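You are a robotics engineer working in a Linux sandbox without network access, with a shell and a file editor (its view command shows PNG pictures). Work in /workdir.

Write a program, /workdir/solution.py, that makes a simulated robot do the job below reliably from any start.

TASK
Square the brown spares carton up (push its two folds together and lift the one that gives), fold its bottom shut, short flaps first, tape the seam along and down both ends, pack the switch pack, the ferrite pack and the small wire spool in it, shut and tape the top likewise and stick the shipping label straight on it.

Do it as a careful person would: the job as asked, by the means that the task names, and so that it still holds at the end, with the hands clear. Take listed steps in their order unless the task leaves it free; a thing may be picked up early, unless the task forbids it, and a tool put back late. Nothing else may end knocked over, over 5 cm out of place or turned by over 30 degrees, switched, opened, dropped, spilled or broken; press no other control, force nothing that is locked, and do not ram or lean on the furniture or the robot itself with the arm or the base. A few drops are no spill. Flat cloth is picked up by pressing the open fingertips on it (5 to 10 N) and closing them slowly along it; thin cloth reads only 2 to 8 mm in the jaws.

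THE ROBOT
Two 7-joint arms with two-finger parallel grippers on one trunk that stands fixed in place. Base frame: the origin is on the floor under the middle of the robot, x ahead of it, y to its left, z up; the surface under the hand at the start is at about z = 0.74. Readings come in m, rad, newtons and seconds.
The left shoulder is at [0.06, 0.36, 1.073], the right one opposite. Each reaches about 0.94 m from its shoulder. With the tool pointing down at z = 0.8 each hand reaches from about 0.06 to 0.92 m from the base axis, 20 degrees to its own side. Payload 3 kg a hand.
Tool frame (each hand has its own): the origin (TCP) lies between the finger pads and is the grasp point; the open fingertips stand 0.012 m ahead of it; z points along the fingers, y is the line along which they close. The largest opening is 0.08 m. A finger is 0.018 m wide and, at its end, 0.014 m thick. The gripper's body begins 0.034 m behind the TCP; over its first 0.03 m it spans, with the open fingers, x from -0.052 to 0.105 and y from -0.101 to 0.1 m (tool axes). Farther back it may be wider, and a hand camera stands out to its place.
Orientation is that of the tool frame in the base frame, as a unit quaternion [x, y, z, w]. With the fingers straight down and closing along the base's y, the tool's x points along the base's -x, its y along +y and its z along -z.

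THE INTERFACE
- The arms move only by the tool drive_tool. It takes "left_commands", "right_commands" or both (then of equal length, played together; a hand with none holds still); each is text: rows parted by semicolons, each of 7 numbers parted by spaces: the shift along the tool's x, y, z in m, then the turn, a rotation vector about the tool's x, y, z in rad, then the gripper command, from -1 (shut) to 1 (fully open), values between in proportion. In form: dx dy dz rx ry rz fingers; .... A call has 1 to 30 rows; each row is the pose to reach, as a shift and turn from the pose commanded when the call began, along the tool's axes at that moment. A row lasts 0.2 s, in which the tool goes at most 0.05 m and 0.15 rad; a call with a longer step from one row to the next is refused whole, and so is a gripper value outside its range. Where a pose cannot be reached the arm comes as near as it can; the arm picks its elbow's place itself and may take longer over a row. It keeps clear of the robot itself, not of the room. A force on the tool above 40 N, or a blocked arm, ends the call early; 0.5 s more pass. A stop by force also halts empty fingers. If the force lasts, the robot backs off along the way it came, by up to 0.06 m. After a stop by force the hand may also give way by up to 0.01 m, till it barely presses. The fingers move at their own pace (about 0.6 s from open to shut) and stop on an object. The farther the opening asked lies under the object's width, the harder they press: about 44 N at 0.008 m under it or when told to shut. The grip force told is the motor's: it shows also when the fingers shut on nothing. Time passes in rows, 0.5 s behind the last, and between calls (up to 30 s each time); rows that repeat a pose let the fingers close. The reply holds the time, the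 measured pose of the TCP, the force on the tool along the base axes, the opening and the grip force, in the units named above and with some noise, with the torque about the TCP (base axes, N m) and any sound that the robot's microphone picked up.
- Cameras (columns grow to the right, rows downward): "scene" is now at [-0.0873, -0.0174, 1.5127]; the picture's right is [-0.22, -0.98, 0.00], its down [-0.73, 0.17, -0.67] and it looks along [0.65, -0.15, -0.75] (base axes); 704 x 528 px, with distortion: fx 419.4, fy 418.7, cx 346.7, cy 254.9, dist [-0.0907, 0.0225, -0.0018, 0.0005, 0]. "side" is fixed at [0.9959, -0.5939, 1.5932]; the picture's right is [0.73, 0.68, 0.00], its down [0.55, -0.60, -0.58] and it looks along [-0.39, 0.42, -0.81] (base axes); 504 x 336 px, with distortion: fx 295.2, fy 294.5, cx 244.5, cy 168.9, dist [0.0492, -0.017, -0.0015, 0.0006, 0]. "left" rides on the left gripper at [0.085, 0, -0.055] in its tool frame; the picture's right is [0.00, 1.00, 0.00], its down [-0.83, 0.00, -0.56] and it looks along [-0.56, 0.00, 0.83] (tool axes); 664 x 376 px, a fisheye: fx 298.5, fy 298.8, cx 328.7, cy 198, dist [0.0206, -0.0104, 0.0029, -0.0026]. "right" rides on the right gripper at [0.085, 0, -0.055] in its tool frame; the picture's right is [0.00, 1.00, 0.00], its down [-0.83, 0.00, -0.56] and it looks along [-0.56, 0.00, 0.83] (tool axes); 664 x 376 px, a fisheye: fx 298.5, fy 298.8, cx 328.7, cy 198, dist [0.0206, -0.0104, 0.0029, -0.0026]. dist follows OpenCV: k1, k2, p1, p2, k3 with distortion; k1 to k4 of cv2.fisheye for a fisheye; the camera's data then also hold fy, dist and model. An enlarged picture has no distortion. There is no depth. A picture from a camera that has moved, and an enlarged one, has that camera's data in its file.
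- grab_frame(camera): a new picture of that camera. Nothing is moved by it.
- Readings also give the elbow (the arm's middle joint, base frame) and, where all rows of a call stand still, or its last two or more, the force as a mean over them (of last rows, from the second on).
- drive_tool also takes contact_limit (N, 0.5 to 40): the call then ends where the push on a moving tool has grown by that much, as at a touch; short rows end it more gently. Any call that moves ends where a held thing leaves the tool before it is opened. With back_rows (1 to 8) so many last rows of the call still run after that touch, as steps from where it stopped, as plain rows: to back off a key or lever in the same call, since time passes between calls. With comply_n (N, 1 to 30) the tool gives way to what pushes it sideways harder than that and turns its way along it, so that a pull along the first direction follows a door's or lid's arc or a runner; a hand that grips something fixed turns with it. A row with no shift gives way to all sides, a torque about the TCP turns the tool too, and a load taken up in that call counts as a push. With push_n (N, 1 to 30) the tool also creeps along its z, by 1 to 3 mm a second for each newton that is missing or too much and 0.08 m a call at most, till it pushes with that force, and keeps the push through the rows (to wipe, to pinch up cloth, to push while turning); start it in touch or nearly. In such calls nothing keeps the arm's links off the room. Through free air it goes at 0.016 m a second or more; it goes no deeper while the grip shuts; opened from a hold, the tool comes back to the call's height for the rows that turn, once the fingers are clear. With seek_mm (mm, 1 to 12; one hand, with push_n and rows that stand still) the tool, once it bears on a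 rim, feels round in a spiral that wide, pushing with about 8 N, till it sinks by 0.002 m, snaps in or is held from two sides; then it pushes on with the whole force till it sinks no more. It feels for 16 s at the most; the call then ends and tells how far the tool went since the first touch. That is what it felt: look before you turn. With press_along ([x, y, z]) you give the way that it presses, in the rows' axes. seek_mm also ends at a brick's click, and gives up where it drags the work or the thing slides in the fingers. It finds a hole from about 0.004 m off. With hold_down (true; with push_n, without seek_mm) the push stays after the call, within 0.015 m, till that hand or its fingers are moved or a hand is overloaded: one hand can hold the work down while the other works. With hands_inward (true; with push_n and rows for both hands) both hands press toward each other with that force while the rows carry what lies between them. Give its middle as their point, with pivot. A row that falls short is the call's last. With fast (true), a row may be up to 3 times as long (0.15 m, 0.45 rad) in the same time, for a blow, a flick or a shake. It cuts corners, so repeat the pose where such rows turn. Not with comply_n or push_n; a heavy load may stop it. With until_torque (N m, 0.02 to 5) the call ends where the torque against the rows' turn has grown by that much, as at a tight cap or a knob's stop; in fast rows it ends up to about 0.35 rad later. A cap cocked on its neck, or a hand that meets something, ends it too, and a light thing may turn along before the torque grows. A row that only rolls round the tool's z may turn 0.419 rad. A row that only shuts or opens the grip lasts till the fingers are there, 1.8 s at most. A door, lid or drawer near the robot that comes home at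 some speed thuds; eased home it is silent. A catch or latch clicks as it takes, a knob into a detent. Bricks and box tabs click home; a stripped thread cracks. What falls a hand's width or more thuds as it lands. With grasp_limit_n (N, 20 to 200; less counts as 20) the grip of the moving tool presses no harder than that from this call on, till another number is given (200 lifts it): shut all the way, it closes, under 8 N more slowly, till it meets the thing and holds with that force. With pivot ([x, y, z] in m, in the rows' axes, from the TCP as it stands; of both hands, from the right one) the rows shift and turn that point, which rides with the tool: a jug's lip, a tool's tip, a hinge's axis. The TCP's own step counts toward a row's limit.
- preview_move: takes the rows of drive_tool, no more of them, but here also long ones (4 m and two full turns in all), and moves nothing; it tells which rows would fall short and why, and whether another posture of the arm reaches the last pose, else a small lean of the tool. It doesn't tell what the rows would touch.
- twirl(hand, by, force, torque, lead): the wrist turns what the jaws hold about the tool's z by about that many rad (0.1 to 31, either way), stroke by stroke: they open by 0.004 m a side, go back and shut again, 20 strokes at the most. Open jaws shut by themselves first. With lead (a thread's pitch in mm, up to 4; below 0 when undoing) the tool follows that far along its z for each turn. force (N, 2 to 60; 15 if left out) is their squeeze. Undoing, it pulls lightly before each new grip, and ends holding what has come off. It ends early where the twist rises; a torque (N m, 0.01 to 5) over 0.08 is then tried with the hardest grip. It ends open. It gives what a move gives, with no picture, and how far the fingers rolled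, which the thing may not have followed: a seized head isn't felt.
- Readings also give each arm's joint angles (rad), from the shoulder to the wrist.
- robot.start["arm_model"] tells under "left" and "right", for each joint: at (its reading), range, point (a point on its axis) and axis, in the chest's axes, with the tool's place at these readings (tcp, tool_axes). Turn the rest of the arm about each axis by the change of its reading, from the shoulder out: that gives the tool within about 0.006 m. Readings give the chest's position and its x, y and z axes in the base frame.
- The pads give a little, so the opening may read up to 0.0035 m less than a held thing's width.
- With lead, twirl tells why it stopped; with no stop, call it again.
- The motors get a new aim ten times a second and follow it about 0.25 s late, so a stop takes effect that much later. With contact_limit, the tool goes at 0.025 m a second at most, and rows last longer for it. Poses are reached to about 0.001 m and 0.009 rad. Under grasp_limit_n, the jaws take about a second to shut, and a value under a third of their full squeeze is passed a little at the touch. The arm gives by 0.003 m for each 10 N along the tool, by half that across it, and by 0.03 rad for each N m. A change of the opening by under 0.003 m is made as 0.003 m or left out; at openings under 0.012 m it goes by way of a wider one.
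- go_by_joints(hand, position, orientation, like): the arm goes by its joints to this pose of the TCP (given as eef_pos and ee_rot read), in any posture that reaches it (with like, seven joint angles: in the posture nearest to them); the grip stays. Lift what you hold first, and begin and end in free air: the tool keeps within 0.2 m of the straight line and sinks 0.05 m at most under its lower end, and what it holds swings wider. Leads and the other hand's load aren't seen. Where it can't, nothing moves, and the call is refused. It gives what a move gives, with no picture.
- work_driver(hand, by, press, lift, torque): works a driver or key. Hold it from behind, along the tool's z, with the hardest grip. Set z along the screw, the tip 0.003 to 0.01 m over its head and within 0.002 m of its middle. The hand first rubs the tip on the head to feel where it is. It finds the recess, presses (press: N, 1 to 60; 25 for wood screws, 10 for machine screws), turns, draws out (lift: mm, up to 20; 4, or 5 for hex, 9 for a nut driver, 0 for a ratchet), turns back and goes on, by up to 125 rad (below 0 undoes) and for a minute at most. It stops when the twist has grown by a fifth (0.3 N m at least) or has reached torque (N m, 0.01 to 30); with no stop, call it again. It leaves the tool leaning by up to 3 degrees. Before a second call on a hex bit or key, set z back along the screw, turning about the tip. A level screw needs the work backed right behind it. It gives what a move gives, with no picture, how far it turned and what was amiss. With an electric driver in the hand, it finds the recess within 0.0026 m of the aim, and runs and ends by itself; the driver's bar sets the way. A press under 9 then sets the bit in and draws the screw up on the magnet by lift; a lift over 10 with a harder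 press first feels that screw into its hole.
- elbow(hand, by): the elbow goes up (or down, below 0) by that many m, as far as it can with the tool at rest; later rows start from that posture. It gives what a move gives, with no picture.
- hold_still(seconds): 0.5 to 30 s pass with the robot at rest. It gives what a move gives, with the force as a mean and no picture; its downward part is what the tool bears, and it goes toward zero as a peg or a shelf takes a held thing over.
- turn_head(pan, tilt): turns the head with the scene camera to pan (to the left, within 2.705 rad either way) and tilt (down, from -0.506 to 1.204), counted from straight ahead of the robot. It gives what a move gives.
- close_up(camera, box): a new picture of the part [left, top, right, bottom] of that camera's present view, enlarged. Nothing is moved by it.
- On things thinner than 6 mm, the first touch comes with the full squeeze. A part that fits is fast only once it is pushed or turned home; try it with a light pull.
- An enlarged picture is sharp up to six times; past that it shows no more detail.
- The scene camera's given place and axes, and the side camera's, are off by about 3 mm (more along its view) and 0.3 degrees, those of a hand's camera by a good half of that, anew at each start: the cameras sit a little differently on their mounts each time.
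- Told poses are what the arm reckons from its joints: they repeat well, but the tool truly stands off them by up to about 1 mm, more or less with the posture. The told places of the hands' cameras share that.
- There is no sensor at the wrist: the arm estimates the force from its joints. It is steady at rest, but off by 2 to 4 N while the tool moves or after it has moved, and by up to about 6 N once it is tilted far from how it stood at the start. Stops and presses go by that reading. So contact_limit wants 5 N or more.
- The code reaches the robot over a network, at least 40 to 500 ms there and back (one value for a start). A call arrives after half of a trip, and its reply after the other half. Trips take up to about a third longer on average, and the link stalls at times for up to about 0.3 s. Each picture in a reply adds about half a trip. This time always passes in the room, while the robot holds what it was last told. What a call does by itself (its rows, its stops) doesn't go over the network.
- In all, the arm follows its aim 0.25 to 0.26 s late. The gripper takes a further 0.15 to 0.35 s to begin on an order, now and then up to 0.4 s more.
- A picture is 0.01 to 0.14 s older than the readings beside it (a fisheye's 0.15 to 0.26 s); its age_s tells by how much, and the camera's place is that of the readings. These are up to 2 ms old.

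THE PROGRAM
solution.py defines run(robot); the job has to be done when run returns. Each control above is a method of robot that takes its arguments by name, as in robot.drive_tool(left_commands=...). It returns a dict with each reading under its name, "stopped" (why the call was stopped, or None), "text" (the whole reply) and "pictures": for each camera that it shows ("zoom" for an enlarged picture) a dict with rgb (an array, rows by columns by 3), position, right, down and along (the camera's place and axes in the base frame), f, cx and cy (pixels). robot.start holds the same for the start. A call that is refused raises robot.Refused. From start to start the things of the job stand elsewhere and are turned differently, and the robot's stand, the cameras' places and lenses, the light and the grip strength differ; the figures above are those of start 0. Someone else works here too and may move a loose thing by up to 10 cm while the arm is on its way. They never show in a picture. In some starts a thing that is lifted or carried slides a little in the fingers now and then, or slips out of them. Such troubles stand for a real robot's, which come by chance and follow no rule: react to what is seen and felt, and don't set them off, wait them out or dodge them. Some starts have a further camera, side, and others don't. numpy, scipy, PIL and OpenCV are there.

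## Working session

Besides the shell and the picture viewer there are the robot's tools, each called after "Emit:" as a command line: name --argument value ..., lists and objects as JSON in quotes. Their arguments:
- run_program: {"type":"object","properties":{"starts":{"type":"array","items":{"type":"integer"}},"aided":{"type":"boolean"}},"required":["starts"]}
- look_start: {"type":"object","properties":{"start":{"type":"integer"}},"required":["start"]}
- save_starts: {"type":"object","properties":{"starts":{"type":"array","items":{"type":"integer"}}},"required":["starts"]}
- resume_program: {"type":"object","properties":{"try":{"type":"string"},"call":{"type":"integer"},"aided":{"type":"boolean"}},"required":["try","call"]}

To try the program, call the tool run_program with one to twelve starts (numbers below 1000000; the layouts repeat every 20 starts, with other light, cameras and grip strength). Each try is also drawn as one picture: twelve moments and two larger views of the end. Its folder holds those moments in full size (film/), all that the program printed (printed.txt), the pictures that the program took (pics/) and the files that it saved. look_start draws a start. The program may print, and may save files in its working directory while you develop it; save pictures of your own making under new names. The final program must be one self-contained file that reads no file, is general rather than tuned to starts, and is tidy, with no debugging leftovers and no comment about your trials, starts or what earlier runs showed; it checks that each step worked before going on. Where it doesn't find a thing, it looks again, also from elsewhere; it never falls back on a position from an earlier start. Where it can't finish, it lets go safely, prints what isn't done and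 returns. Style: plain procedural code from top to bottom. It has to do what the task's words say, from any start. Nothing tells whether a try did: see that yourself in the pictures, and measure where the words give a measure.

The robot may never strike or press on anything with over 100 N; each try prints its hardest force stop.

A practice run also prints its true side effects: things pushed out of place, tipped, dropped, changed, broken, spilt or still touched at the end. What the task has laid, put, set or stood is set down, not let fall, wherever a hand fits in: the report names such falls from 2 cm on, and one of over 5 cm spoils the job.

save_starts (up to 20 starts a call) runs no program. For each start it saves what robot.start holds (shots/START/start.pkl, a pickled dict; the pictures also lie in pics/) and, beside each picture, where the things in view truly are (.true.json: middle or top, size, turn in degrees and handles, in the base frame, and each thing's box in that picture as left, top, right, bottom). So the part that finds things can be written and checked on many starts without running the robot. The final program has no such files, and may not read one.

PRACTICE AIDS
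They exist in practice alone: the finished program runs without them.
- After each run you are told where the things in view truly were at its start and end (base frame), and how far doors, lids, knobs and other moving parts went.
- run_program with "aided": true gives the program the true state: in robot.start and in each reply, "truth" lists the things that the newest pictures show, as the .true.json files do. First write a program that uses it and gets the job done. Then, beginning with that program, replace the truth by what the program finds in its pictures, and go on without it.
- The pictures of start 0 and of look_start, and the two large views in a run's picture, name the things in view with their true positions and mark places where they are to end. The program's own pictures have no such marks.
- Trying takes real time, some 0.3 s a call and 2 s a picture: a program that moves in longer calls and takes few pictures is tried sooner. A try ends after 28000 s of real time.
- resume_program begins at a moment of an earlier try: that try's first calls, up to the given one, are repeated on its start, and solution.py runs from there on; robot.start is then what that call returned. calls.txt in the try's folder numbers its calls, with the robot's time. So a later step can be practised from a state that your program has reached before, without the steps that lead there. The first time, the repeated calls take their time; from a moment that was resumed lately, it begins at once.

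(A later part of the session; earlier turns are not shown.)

Emit:
run_program --starts '[16]' --aided true

```text
start 16: the program crashed; ended at 15 s after 8 calls; force stops 1, the hardest at 44 N; side effects: none; picture: runs/031_start16/film.png
truly, at the start (base frame, m): brown spares carton middle [0.479, -0.062, 0.742], turned -93.0 degrees; switch pack middle [0.417, 0.214, 0.757], turned -89.0 degrees; brown spares carton inside top [0.44, -0.06, 0.818], turned -93.0 degrees; ferrite pack middle [0.513, 0.177, 0.756], turned -108.0 degrees; small wire spool middle [0.454, 0.323, 0.756], turned 88.0 degrees; shipping label middle [0.605, 0.289, 0.815], turned -95.0 degrees; label feeder middle [0.638, 0.286, 0.777], turned -95.0 degrees; carton leaflet middle [0.88, -0.137, 0.873], turned -86.0 degrees; brown spares carton front top flap middle [0.563, -0.066, 0.742], turned to 0.0 degrees (shut 90.0, open 0.0); brown spares carton left top flap middle [0.561, -0.031, 0.748], turned to 0.0 degrees (shut 90.0, open 0.0); brown spares carton back top flap middle [0.555, -0.216, 0.751], turned to 0.0 degrees (shut 90.0, open 0.0); brown spares carton left wall middle [0.481, -0.027, 0.748], turned to 2.0 degrees (shut 90.0, open 0.0); brown spares carton back wall middle [0.472, -0.211, 0.751], turned to 178.0 degrees (shut 90.0, open 0.0); brown spares carton left bottom flap middle [0.401, -0.022, 0.748], turned to 0.0 degrees (shut 90.0, open 0.0); brown spares carton front bottom flap middle [0.396, -0.057, 0.742], turned to 0.0 degrees (shut 90.0, open 0.0); brown spares carton back bottom flap middle [0.388, -0.207, 0.751], turned to 0.0 degrees (shut 90.0, open 0.0)
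truly, at the end (base frame, m): brown spares carton middle [0.481, -0.05, 0.742], turned -93.0 degrees; switch pack middle [0.417, 0.214, 0.757], turned -89.0 degrees; brown spares carton inside top [0.441, -0.048, 0.819], turned -93.0 degrees; ferrite pack middle [0.513, 0.177, 0.756], turned -108.0 degrees; small wire spool middle [0.454, 0.323, 0.756], turned 88.0 degrees; shipping label middle [0.605, 0.289, 0.815], turned -95.0 degrees; brown spares carton left wall middle [0.483, -0.015, 0.748], turned to 2.0 degrees (shut 90.0, open 0.0); brown spares carton left top flap middle [0.563, -0.019, 0.748], turned to 0.2 degrees (shut 90.0, open 0.0); brown spares carton left bottom flap middle [0.403, -0.01, 0.748], turned to 0.2 degrees (shut 90.0, open 0.0); brown spares carton right wall middle [0.471, -0.235, 0.744], turned to 2.0 degrees (shut 90.0, open 0.0); brown spares carton back wall middle [0.473, -0.199, 0.751], turned to 178.0 degrees (shut 90.0, open 0.0); brown spares carton right bottom flap middle [0.391, -0.23, 0.744], turned to 0.0 degrees (shut 90.0, open 0.0); brown spares carton right top flap middle [0.551, -0.239, 0.744], turned to -0.0 degrees (shut 90.0, open 0.0); brown spares carton front top flap middle [0.565, -0.054, 0.742], turned to -0.0 degrees (shut 90.0, open 0.0); brown spares carton front bottom flap middle [0.397, -0.045, 0.742], turned to -0.0 degrees (shut 90.0, open 0.0); brown spares carton back bottom flap middle [0.389, -0.195, 0.751], turned to 0.3 degrees (shut 90.0, open 0.0)
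truly, parts that move: brown spares carton front top flap turns from 90 (shut) to 0 (open) degrees: 0 at the start, 0 to 0 on the way, -0 at the end; brown spares carton left top flap turns from 90 (shut) to 0 (open) degrees: 0 at the start, 0 to 0.2 on the way, 0.2 at the end; brown spares carton back top flap turns from 90 (shut) to 0 (open) degrees: 0 at the start, 0 to 0.3 on the way, 0.3 at the end; brown spares carton left wall turns from 90 (shut) to 0 (open) degrees: 2 at the start, 2 to 2.5 on the way, 2 at the end; brown spares carton back wall turns from 90 (shut) to 0 (open) degrees: 178 at the start, 177.5 to 178 on the way, 178 at the end; brown spares carton left bottom flap turns from 90 (shut) to 0 (open) degrees: 0 at the start, 0 to 0.2 on the way, 0.2 at the end; brown spares carton front bottom flap turns from 90 (shut) to 0 (open) degrees: 0 at the start, 0 to 0 on the way, -0 at the end; brown spares carton back bottom flap turns from 90 (shut) to 0 (open) degrees: 0 at the start, 0 to 0.3 on the way, 0.3 at the end
#3 clamp t=8.0 L [0.4864, 0.0589, 0.7526] [1.3, 20.9, 5.2] 0.0 R [0.4648, -0.3273, 0.7527] [1.2, -20.7, 1.7] 0.0
#4 30.0 t=12.8 L [0.4879, 0.0681, 0.7525] [2.0, 28.8, 5.2] 0.0 R [0.4658, -0.3102, 0.8282] [0.0, -30.7, 5.3] 0.0
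  look#5  ([0.481, -0.049, 0.763], -93.0, 11) bb=0 bt=0 bw=178 fb=0 ft=0 lb=0 lt=0 lw=2
   >> ['stopped in row 4 (right hand): the force on the tool passed its limit at 44 N (the readings are from after the stop); the commanded pose is now the measured one']
#6 60 t=14.5 L [0.4882, 0.0698, 0.7525] [-1.0, 0.5, 0.4] 0.0 R [0.4661, -0.3039, 0.8404] [1.4, 0.6, 0.4] 0.0099
  look#7  ([0.481, -0.05, 0.742], -93.0, 0) bb=0 bt=0 bw=178 fb=-0 ft=-0 lb=0 lt=0 lw=2
Traceback (most recent call last):
  File "solution.py", line 265, in run
    open_up()
    ~~~~~~~^^
  File "solution.py", line 184, in open_up
    play({'left':[at(t)[0] for t in A],'right':[at(t)[1] for t in A]}); show(A[-1]); look()
    ~~~~^^^^^^^^^^^^^^^^^^^^^^^^^^^^^^^^^^^^^^^^^^^^^^^^^^^^^^^^^^^^^^
  File "solution.py", line 49, in play
    r=call('drive_tool',**args,**k)
  File "solution.py", line 29, in call
    r=getattr(S['robot'],name)(**k)
Refused: row 1 steps farther than a row can; nothing moved
```

```bash
cd /workdir; ls; ls dev; cat dev/lib0.py; cat mk.sh
```

```text
dev
last.sh
mk.sh
pics
runs
shots
solution.py
start0
e1.py
e10.py
e11.py
e12.py
e13.py
e14.py
e15.py
e16.py
e17.py
e18.py
e19.py
e2.py
e20.py
e3.py
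e4.py
e5.py
e6.py
e7.py
e8.py
e9.py
kin.py
lib0.py
sheet.py
steps.py
study1.py
t1.py
util.py
import numpy as np, cv2, time, os, pickle
from scipy.spatial.transform import Rotation as Rot, Slerp
np.set_printoptions(precision=4, suppress=True, linewidth=160)
S = {}
DOWN = np.array([[-1.,0,0],[0,1,0],[0,0,-1]])
def V(*a): return np.array(a, float)
def unit(v): v=np.asarray(v,float); return v/np.linalg.norm(v)
def rot(axis, deg): return Rot.from_rotvec(unit(axis)*np.radians(deg)).as_matrix()
X,Y,Z = np.eye(3)
def begin(robot):
    S['robot']=robot; S['r']=robot.start; S['cmd']={}; S['grip']={}
    for h in ('left','right'):
        S['cmd'][h]=pose(h)
        w=robot.start[h+'_width']
        S['grip'][h]= -1 if robot.start[h+'_grip_force']>10 else w/0.04-1
    S['n']=0
    if RESUME:
        st=pickle.load(open('/workdir/runs/%s/states.pkl'%RESUME[0],'rb'))
        S['log']={k:v for k,v in st.items() if k<=RESUME[1]}
        S['cmd'],S['grip'],g=pickle.loads(st[RESUME[1]]); G.update(g); S['n']=RESUME[1]
G={}; RESUME=None
def keep():
    S.setdefault('log',{})[S['n']]=pickle.dumps((S['cmd'],S['grip'],G))
    pickle.dump(S['log'],open('states.pkl','wb'))
def pose(h):
    r=S['r']; return np.array(r[h+'_eef_pos']), Rot.from_quat(r[h+'_ee_rot']).as_matrix()
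def force(h): return np.array(S['r'][h+'_ft_force'])
def call(name, **k):
    r=getattr(S['robot'],name)(**k)
    if 'left_eef_pos' in r: S['r']=r
    S['n']+=1; keep()
    return r
def line(a, b, step=0.04, ang=0.13, n=None):
    (p0,R0),(p1,R1)=a,b
    rv=Rot.from_matrix(R0.T@R1).as_rotvec()
    if n is None: n=max(1,int(np.ceil(max(np.linalg.norm(p1-p0)/step,np.linalg.norm(rv)/ang))))
    return [(p0+(p1-p0)*i/n, R0@Rot.from_rotvec(rv*i/n).as_matrix()) for i in range(1,n+1)]
def play(paths, grips=None, **k):
    grips=grips or {}
    n=max(len(p) for p in paths.values())
    for i in range(0,n,30):
        args={}; start=dict(S['cmd'])
        for h,p in paths.items():
            p=p+[p[-1]]*(n-len(p))
            p0,R0=S['cmd'][h]
            g=grips.get(h,S['grip'][h]); S['grip'][h]=g
            args[h+'_commands']=';'.join(' '.join('%.5f'%v for v in [*(R0.T@(q-p0)),*Rot.from_matrix(R0.T@R).as_rotvec(),g]) for q,R in p[i:i+30])
            S['cmd'][h]=p[i:i+30][-1]
        r=call('drive_tool',**args,**k)
        extra=[l for l in r['text'].split('\n') if not l.startswith(('clock','left_','right_','chest','head','stops so far','left joints','right joints'))]
        extra=[e for e in extra if not e.startswith('stops so far') and 'as much as was asked' not in e]
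        if extra: print('   >>',[e[:260] for e in extra])
        if ('measured one' in r['text'] or 'out of reach' in r['text']) and not r['stopped']:
            for h in paths: S['cmd'][h]=pose(h)
            keep(); return r
        if r['stopped']:
            for h in paths:
                p=[start[h]]+paths[h][i:i+30]; q=pose(h)[0]; best=None
                for a,b in zip(p,p[1:]):
                    for c in line(a,b,n=40):
                        e=np.linalg.norm(c[0]-q)+0.05*Rot.from_matrix(c[1].T@pose(h)[1]).magnitude()
                        if best is None or e<best[0]: best=(e,c)
                S['cmd'][h]=best[1] if best and best[0]<0.004 else pose(h)
            keep()
            return r
    for h in paths:
        e=np.linalg.norm(S['cmd'][h][0]-pose(h)[0])
        if e>0.003+0.0004*np.linalg.norm(force(h)): print('   !! %s off by %.4f'%(h,e))
    return r
def move(h,p,R=None,grip=None,step=0.04,**k):
    R=S['cmd'][h][1] if R is None else R
    return play({h:line(S['cmd'][h],(np.array(p,float),R),step)},{} if grip is None else {h:grip},**k)
def save(name,pic):
    cv2.imwrite(name+'.png',pic['rgb'][:,:,::-1])
def truth(r=None):
    r=r or S['r']
    return {t['name']:t for t in r.get('truth',[])}
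def proj(pic,P):
    P=np.atleast_2d(P)-pic['position']
    c=np.stack([P@pic['right'],P@pic['down'],P@pic['along']],-1)
    fx=pic['f']; fy=pic.get('fy',fx); d=pic.get('dist')
    if pic.get('model')=='fisheye':
        r=np.hypot(c[...,0],c[...,1])+1e-12; t=np.arctan2(r,c[...,2])
        td=t*(1+d[0]*t**2+d[1]*t**4+d[2]*t**6+d[3]*t**8)
        x,y=c[...,0]/r*td,c[...,1]/r*td
    else:
        x,y=c[...,0]/c[...,2],c[...,1]/c[...,2]
        if d is not None:
            r2=x*x+y*y; k=1+d[0]*r2+d[1]*r2**2+d[4]*r2**3
            x,y=x*k+2*d[2]*x*y+d[3]*(r2+2*x*x), y*k+d[2]*(r2+2*y*y)+2*d[3]*x*y
    return np.stack([pic['cx']+fx*x,pic['cy']+fy*y],-1)
def campose(eye,target,up=Z):
    # tool pose which puts the hand camera at eye looking at target
    a=unit(np.array(target)-eye); r=unit(np.cross(up,a)); d=np.cross(a,r)
    C=np.stack([r,d,a],1); Ct=np.array([[0,1,0],[-0.8267,0,-0.5627],[-0.5627,0,0.8267]]).T
    R=C@Ct.T
    return np.array(eye)-R@V(0.085,0,-0.055),R
def zoom(cam,P,half):
    pic=call('grab_frame',camera=cam)['pictures'][cam]
    u,v=proj(pic,P)[0]
    H,W=pic['rgb'].shape[:2]
    return call('close_up',camera=cam,box=[int(max(0,u-half)),int(max(0,v-half)),int(min(W,u+half)),int(min(H,v+half))])['pictures']['zoom']

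def tool(zdir, ydir):
    z=unit(zdir); y=unit(np.array(ydir)-z*np.dot(ydir,z)); return np.stack([np.cross(y,z),y,z],1)
def both(pl,Rl,pr,Rr,gl=None,gr=None,step=0.04,**k):
    a=line(S['cmd']['left'],(np.array(pl,float),Rl),step); b=line(S['cmd']['right'],(np.array(pr,float),Rr),step)
    n=max(len(a),len(b))
    g={}
    if gl is not None: g['left']=gl
    if gr is not None: g['right']=gr
    return play({'left':line(S['cmd']['left'],a[-1],n=n),'right':line(S['cmd']['right'],b[-1],n=n)},g,**k)
def show(tag=''):
    r=S['r']
    print('#%d'%S['n'],tag,'t=%.1f'%r['clock'],'L',r['left_eef_pos'],r['left_ft_force'],r['left_width'],'R',r['right_eef_pos'],r['right_ft_force'],r['right_width'])
def angles(r=None):
    T=truth(r)
    return ' '.join('%s=%.0f'%(''.join(w[0] for w in n[20:].replace(' flap','').split()),t['now']) for n,t in sorted(T.items()) if 'now' in t and 'carton' in n)
def look(cam='scene',tag=''):
    r=call('grab_frame',camera=cam); T=truth(r); c=T.get('brown spares carton')
    print('  look#%d'%S['n'],tag,c and (c['centre'],c['yaw'],c['tilt']),angles(r)); return r

def mix(a,b,s):
    return a[0]+(b[0]-a[0])*s, a[1]@Rot.from_rotvec(Rot.from_matrix(a[1].T@b[1]).as_rotvec()*s).as_matrix()
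def rows_needed(a,b,step):
    return max(np.linalg.norm(b[0]-a[0])/step, Rot.from_matrix(a[1].T@b[1]).magnitude()/0.14*max(1,0.02/step)**0.5,1e-6)
def go(goals,grips=None,step=0.045,**k):
    # goals: hand -> pose or list of poses; eased in and out
    goals={h:[S['cmd'][h]]+[(np.array(p,float),S['cmd'][h][1] if R is None else R) for p,R in (g if isinstance(g,list) else [g])] for h,g in goals.items()}
    m=max(len(g) for g in goals.values())
    goals={h:g+[g[-1]]*(m-len(g)) for h,g in goals.items()}
    seg=np.array([max(rows_needed(g[i],g[i+1],step) for g in goals.values()) for i in range(m-1)])
    cum=np.r_[0,np.cumsum(seg)]; tot=cum[-1]
    w=[0.5,0.5,0.2]; 
    while sum(w)<tot: w.insert(1,1.0)
    s=np.cumsum(w)/sum(w)*tot
    paths={}
    for h,g in goals.items():
        idx=np.clip(np.searchsorted(cum,s)-1,0,m-2)
        paths[h]=[mix(g[i],g[i+1],(x-cum[i])/seg[i]) for i,x in zip(idx,s)]
    return play(paths,grips,**k)
def mv(h,p,R=None,grip=None,**k): return go({h:(p,R)},None if grip is None else {h:grip},**k)
def grip(h,g,**k): return play({h:[S['cmd'][h]]*2},{h:g},**k)
def gunR(t,beta):
    b=np.radians(beta); xg=-(np.cos(b)*Z+np.sin(b)*t); yg=-(np.cos(b)*t-np.sin(b)*Z)
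    return np.stack([xg,yg,np.cross(xg,yg)],1)
def joints(h): print('   q',h,S['r'][h+'_joint angles'],'torque',S['r'][h+'_wrist_torque'],'gripF',S['r'][h+'_grip_force'])
def tr(name,cam='scene'):
    t=truth(call('grab_frame',camera=cam)).get(name); print('   ',t); return t
def sc(a): return np.sin(np.radians(a)),np.cos(np.radians(a))
def lean(cam,deg,toward=None):
    # fingers down, camera on side cam; the wrist leans by deg toward a horizontal direction
    R=tool(-Z,np.cross(-Z,unit(cam))); toward=cam if toward is None else toward
    return rot(np.cross(Z,toward),deg)@R if deg else R
def touch(P,n,R,half=0.0):
    d=R.T@(-n); s=V(0.008*np.tanh(4*d[0]),(0.012+half)*np.tanh(4*d[1]),0.012)
    return P-R@s,R
#!/bin/bash
# mk.sh exp.py [try call]
cd /workdir; cat dev/lib0.py dev/steps.py dev/$1 > solution.py
if [ -n "$2" ]; then echo "RESUME=('$2',$3)" >> solution.py; fi
python3 -c "import ast;ast.parse(open('solution.py').read())"
```

```bash
cd /workdir; cat dev/steps.py; cat dev/e20.py
```

```text
H=0.0767; L=0.1117; HANDS=('left','right')
def up(p,d): return p[0]+d*Z,p[1]
def back(p,d): return p[0]-d*p[1][:,2],p[1]
def cmd(h): return S['cmd'][h]
def W(*p): return G['c']+G['B']@V(*p)
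def placed(p): return W(*p[0]),G['B']@p[1]
def grips(gl,gr): return play({h:[cmd(h)]*2 for h in HANDS},{'left':gl,'right':gr})
def sync():
    for h in HANDS: S['cmd'][h]=pose(h)
def flap(out,a,r,along=0.0):
    s,c=sc(a); short=abs(out[0])>0.5
    hinge=(G['rim']-0.004*short)*Z+out*(L if short else H)+along*(Y if short else X)
    n=c*out+s*Z
    return hinge+r*(c*Z-s*out)+0.00175*n,n
def tip(P,n,R):
    d=R.T@(-n); return P-R@V(0.008*np.tanh(4*d[0]),0,0.012),R

def open_up():
    RL=lean(Y,0); RR=lean(-Y,0); z=0.0128
    go({'left':placed(((0,0.128,0.08),RL)),'right':placed(((0,-0.28,0.08),RR))},{'left':-1,'right':-1})
    go({'left':(W(0,0.128,z),None),'right':(W(0,-0.28,z),None)},step=0.015)
    go({'left':(W(0,0.113,z),None),'right':(W(0,-0.259,z),None)},step=0.004); show('clamp')
    def at(t):
        s,c=sc(t); d=np.interp(t,[0,15,30],[0,0.002,0.006])+max(0,0.045-0.062*c/max(s,0.1))
        return placed(((0,0.113+d,z+np.interp(t,[45,60],[0,0.002])),RL)),placed(((0,-0.109-0.15*c,z+0.15*s-np.interp(t,[20,60],[0,0.006])),RR))
    for A in (np.arange(1.5,31,1.5),range(33,61,3),range(63,94,3),range(88,54,-5)):
        play({'left':[at(t)[0] for t in A],'right':[at(t)[1] for t in A]}); show(A[-1]); look()
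    mv('right',cmd('right')[0]+G['B']@V(0,-0.05,0),step=0.02)
    go({'left':up(cmd('left'),0.2),'right':up(cmd('right'),0.15)})

def stand_up(c,yaw):
    B=G['B']; T=truth(look()); f=T['brown spares carton back bottom flap']; th=T['brown spares carton left wall']['now']
    B=rot(Z,T['brown spares carton']['yaw']+90)
    off=0.085; P=V(*f['pivot'])+B@V(-0.057,off,0)
    RV=lean(Y,30); Rp=lambda a:B@rot(Y,a-90)@RV
    mv('right',V(0.45,-0.5,1.05))
    mv('left',P+B@V(-0.05,0.03,0.10),Rp(50),0.3)
    mv('left',P+B@V(-0.05,0.0,0.005),Rp(35)); joints('left')
    mv('left',P,step=0.02)
    mv('left',P+V(0.02,0,0.08),grip=-1,step=0.012); show(); look()
    mv('left',P+V(0.07,0.03,0.20),B@RV,step=0.03); show(); look()
    G.update(c=c,B=rot(Z,yaw),rim=0.167,th=th)
    s,k=sc(th); at=lambda z:placed(((H*k-off,H*s,z),lean(-X,30)))
    mv('left',*at(0.29),step=0.03); mv('left',*at(0.245),step=0.02); mv('left',*at(0.21),contact_limit=5); show(); look()
    G['r']=pose('left')[0][2]-0.74-0.167; print('pinch radius',G['r']); joints('left')

def square():
    th=G['th']; r=G['r']; off=0.085
    R={1:lean(-X,30),-1:lean(X,15)}
    def fl(side,a,t):
        s,c=sc(a); st,ct=sc(t); q=r if side>0 else 0.056
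        return placed(((side*(H*ct-off),side*(H*st+q*s),0.167+q*c),rot(X,-side*a)@R[side]))
    mv('right',W(0.05,-0.2,0.33),G['B']@lean(-Y,0),0.6)
    mv('right',*up(fl(-1,0,th),0.06)); mv('right',*fl(-1,0,th),step=0.02); joints('right')
    grip('right',-1); show(); look()
    def seq(Ls):
        go({'left':[fl(1,*a) for a in Ls],'right':[fl(-1,*a) for a in Ls]},step=0.012); show(Ls[-1]); look()
    seq([(a,th+a*0.4) for a in range(10,41,10)]+[(40,t) for t in range(75,138,10)]+[(40,137)])
    seq([(40,t) for t in range(130,89,-10)]+[(a,90) for a in range(50,81,10)]+[(a,90) for a in (70,60,50,44)])
    grips(-0.3,-0.3)
    go({h:[back(cmd(h),0.05),up(back(cmd(h),0.05),0.06)] for h in HANDS}); look()

def close_flaps():
    B=G['B']; rim=G['rim']
    n=unit(V(-1,1,0)); RL=lean(n,35); RR=lean(-n,8)
    r=lambda a:np.interp(a,[0,80],[0.062,0.052])
    tl=lambda a:placed(touch(*flap(-X,a,r(a)),RL)); trr=lambda a:placed(touch(*flap(X,a,r(a)),RR))
    go({'left':up(tl(-15),0.06),'right':up(trr(-15),0.06)},{'left':-1,'right':-1})
    go({'left':tl(-15),'right':trr(-15)},step=0.02)
    A=list(range(-10,91,5))+[90]
    play({'left':[tl(a) for a in A],'right':[trr(a) for a in A]}); show('short'); look()
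    go({'left':[tl(a) for a in (75,55,35)],'right':[trr(a) for a in (75,55,35)]},step=0.015); look()
    RL=lean(Y,40); RR=lean(-Y,35)
    go({'left':[up(tl(35),0.05),placed(((-0.05,0.2,rim+0.13),RL))],'right':up(trr(35),0.05)},{'left':1})
    RA=lean(-Y,21,-X); hold=lambda h:placed((V(0.068,-0.042,rim-0.002+h)-RA@V(0,-0.03,0.012),RA))
    mv('right',*hold(0.08),0.5); mv('right',*hold(0.02),step=0.015); mv('right',*hold(-0.003),step=0.01); show('hold'); look()
    tl=lambda a:placed(tip(*flap(Y,a,np.interp(a,[-50,45,90],[0.066,0.056,0.03]),-0.04),RL))
    p=tl(-55)[0]; go({'left':[(p+B@V(0,0.04,0.01),None),(p+B@V(0,0.02,0),None)]},step=0.025); joints('left')
    play({'left':[tl(a) for a in range(-55,86,5)]}); show('left flap')
    mv('left',tl(85)[0]-0.007*Z,step=0.004); show(); look()
    sync(); mv('right',*hold(0.09))
    trr=lambda a:placed(tip(*flap(-Y,a,np.interp(a,[-50,45,90],[0.066,0.056,0.04]),0.04),RR))
    p=trr(-55)[0]; go({'right':[placed(((0.04,-0.17,rim+0.12),RR)),(p+B@V(0,-0.04,0.02),B@RR),(p+B@V(0,-0.02,0),B@RR)]},{'right':0},step=0.03)
    play({'right':[trr(a) for a in range(-55,86,5)]}); mv('right',trr(85)[0]-0.007*Z,step=0.004); show('right flap'); look()
    p,R=placed(tip(V(-0.04,0.047,rim+0.002),Z,RL)); F=W(0.007,0.047,rim)
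    def swing(d,lift):
        Q=rot(Z,d); return F+Q@(p-F)+lift*Z,Q@R
    sync(); play({'left':[swing(d,0.0) for d in range(0,43,6)]+[swing(42,-0.003)]}); show('both')
    mv('right',cmd('right')[0]+B@V(0,-0.05,0.10)); show(); look()

PT=V(-0.042,-0.017,0); RT=tool(-Z,Y); ROLLER=V(0.1425,-0.051,-0.001)
def gunpose(P,beta):
    R=gunR(-X,beta); return placed((P+R@(PT-ROLLER),R@RT))
def gun_truth():
    call('grab_frame',camera='right'); t=truth(call('close_up',camera='right',box=[180,0,480,376])).get('red tape gun')
    print('   gun',t and (t['centre'],t['yaw'],t['tilt'])); return t
def fetch_gun(near):
    mv('right',near+V(-0.1,0,0.24),DOWN,0.3)
    g=gun_truth(); Rg=rot(Z,g['yaw']); P=V(*g['centre'])+Rg@PT; G['gun']=(P,Rg@RT)
    mv('right',P+0.08*Z,Rg@RT); mv('right',P,step=0.02); grip('right',-1); show()
    for p in [(P+0.05*Z,None),(P+0.2*Z,None),gunpose(V(0.14,-0.1,G['rim']+0.05),0),gunpose(V(0.14,0,G['rim']+0.05),0)]:
        if mv('right',*p,step=0.03)['stopped']: return False
    show(); joints('right'); gun_truth(); return True
def run(robot):
    begin(robot)
    c=truth(robot.start)['brown spares carton']; o=V(*c['centre'][:2],0.74)
    G.update(c=o,B=rot(Z,c['yaw']+90))
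    open_up()
    stand_up(V(max(0.46,o[0]-0.04),o[1]-0.05,0.74),0)
    square()
    close_flaps()
    fetch_gun(o+V(0.04,-0.4,0))
```

```bash
cd /workdir; ls runs; cat runs/031_start16/printed.txt; ls runs/031_start16 runs/031_start16/pics runs/031_start16/film; cat dev/e5.py; cat dev/util.py dev/sheet.py
```

```text
002_start0
003_start0
004_start9
005_start11
006_start11
007_start11
008_start11
009_start11
010_start11
011_start11
012_start11
013_start11
014_start11
015_start11
016_start11
017_start11
018_start11
019_start11
020_start11
021_start11
022_start11
023_start11
024_start11
025_start11
026_start11
027_start11
028_start11
029_start11
030_start11
031_start16
#3 clamp t=8.0 L [0.4864, 0.0589, 0.7526] [1.3, 20.9, 5.2] 0.0 R [0.4648, -0.3273, 0.7527] [1.2, -20.7, 1.7] 0.0
#4 30.0 t=12.8 L [0.4879, 0.0681, 0.7525] [2.0, 28.8, 5.2] 0.0 R [0.4658, -0.3102, 0.8282] [0.0, -30.7, 5.3] 0.0
  look#5  ([0.481, -0.049, 0.763], -93.0, 11) bb=0 bt=0 bw=178 fb=0 ft=0 lb=0 lt=0 lw=2
   >> ['stopped in row 4 (right hand): the force on the tool passed its limit at 44 N (the readings are from after the stop); the commanded pose is now the measured one']
#6 60 t=14.5 L [0.4882, 0.0698, 0.7525] [-1.0, 0.5, 0.4] 0.0 R [0.4661, -0.3039, 0.8404] [1.4, 0.6, 0.4] 0.0099
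  look#7  ([0.481, -0.05, 0.742], -93.0, 0) bb=0 bt=0 bw=178 fb=-0 ft=-0 lb=0 lt=0 lw=2
Traceback (most recent call last):
  File "solution.py", line 265, in run
    open_up()
    ~~~~~~~^^
  File "solution.py", line 184, in open_up
    play({'left':[at(t)[0] for t in A],'right':[at(t)[1] for t in A]}); show(A[-1]); look()
    ~~~~^^^^^^^^^^^^^^^^^^^^^^^^^^^^^^^^^^^^^^^^^^^^^^^^^^^^^^^^^^^^^^
  File "solution.py", line 49, in play
    r=call('drive_tool',**args,**k)
  File "solution.py", line 29, in call
    r=getattr(S['robot'],name)(**k)
Refused: row 1 steps farther than a row can; nothing moved
runs/031_start16:
calls.txt
film
film.png
pics
printed.txt
solution.py
states.pkl

runs/031_start16/film:
00_0s.png
01_0s.png
02_6s.png
03_6s.png
04_13s.png
05_13s.png
06_13s.png
07_13s.png
08_15s.png
09_15s.png
10_15s.png
11_15s.png

runs/031_start16/pics:
000_left.json
000_left.png
000_right.json
000_right.png
000_scene.json
000_scene.png
000_side.json
000_side.png
007_scene.json
007_scene.png
009_scene.json
009_scene.png
def run(robot):
    begin(robot)
    T=truth(robot.start); c=T['brown spares carton']
    yaw=c['yaw']+90; B=rot(Z,yaw); o=V(*c['centre'][:2],0.74)
    G.update(B=B,o=o)
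    W=lambda *p:o+B@V(*p)
    RL=B@tool([0,0,-1],[1,0,0]); RR=B@tool([0,0,-1],[-1,0,0])
    go({'left':(W(0,0.128,0.06),RL),'right':(W(0,-0.28,0.06),RR)},{'left':-1,'right':-1})
    zl=zr=0.0128
    go({'left':(W(0,0.128,zl),RL),'right':(W(0,-0.28,zr),RR)},step=0.015); show()
    go({'left':(W(0,0.113,zl),RL),'right':(W(0,-0.259,zr),RR)},step=0.004); show()
    L=0.15
    arc=lambda th: W(0,-0.259+L*(1-np.cos(np.radians(th))),zr+L*np.sin(np.radians(th)))
    play({'right':[(arc(t),RR) for t in range(1,31)]}); show(); look()
    move('left',W(0,0.119,zl)); show()
    for a in range(30,75,5):
        play({'right':[(arc(t),RR) for t in [a+2,a+4,a+5,a+5]]}); show(a+5); look()
        if abs(force('right')[1])>22: break
    zoom('scene',W(0,0,0.08),130)
    for t in range(a,10,-10):
        play({'right':[(arc(t+d),RR) for d in [3,1,-1,-3,-5,-5]]}); show(t-5); look()
    zoom('scene',W(0,0,0.08),130)
import sys,json,glob,pickle
sys.path.insert(0,'/workdir/dev')
from lib0 import *
def loadpic(f):
    d=json.load(open(f[:-4]+'.json'))
    for k in ('position','right','down','along','dist'):
        if k in d: d[k]=np.array(d[k],float)
    d['rgb']=cv2.imread(f)[:,:,::-1].copy(); return d
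def starttruth(i):
    T={}
    for f in glob.glob(f'/workdir/shots/{i}/pics/*.true.json'):
        for t in json.load(open(f))['things']: T[t['name']]=t
    return T
def ortho(pic,o,ex,ey,w,h,res):
    # picture of the plane through o; columns along ex, rows along ey
    u,v=np.meshgrid((np.arange(w)-w/2)*res,(np.arange(h)-h/2)*res)
    P=o+u[...,None]*ex+v[...,None]*ey
    m=proj(pic,P.reshape(-1,3)).reshape(h,w,2).astype(np.float32)
    return cv2.remap(pic['rgb'],m[...,0],m[...,1],cv2.INTER_LINEAR)
def sheet(ims,cols,out,scale=1):
    h=max(i.shape[0] for i in ims); w=max(i.shape[1] for i in ims)
    rows=(len(ims)+cols-1)//cols
    I=np.zeros((rows*h,cols*w,3),np.uint8)
    for j,i in enumerate(ims): I[j//cols*h:j//cols*h+i.shape[0],j%cols*w:j%cols*w+i.shape[1]]=i
    if scale!=1: I=cv2.resize(I,None,fx=scale,fy=scale,interpolation=cv2.INTER_AREA)
    cv2.imwrite(out,I[:,:,::-1])
from util import *
# usage: sheet.py glob cols scale
fs=[]
for g in sys.argv[3:]: fs+=sorted(glob.glob(g))
ims=[]
for f in fs:
    i=cv2.imread(f)[:,:,::-1].copy(); cv2.putText(i,os.path.basename(f)[:-4],(5,22),0,0.8,(255,255,0),2); ims.append(i)
sheet(ims,int(sys.argv[1]),'/workdir/pics/a.png',float(sys.argv[2]))
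```

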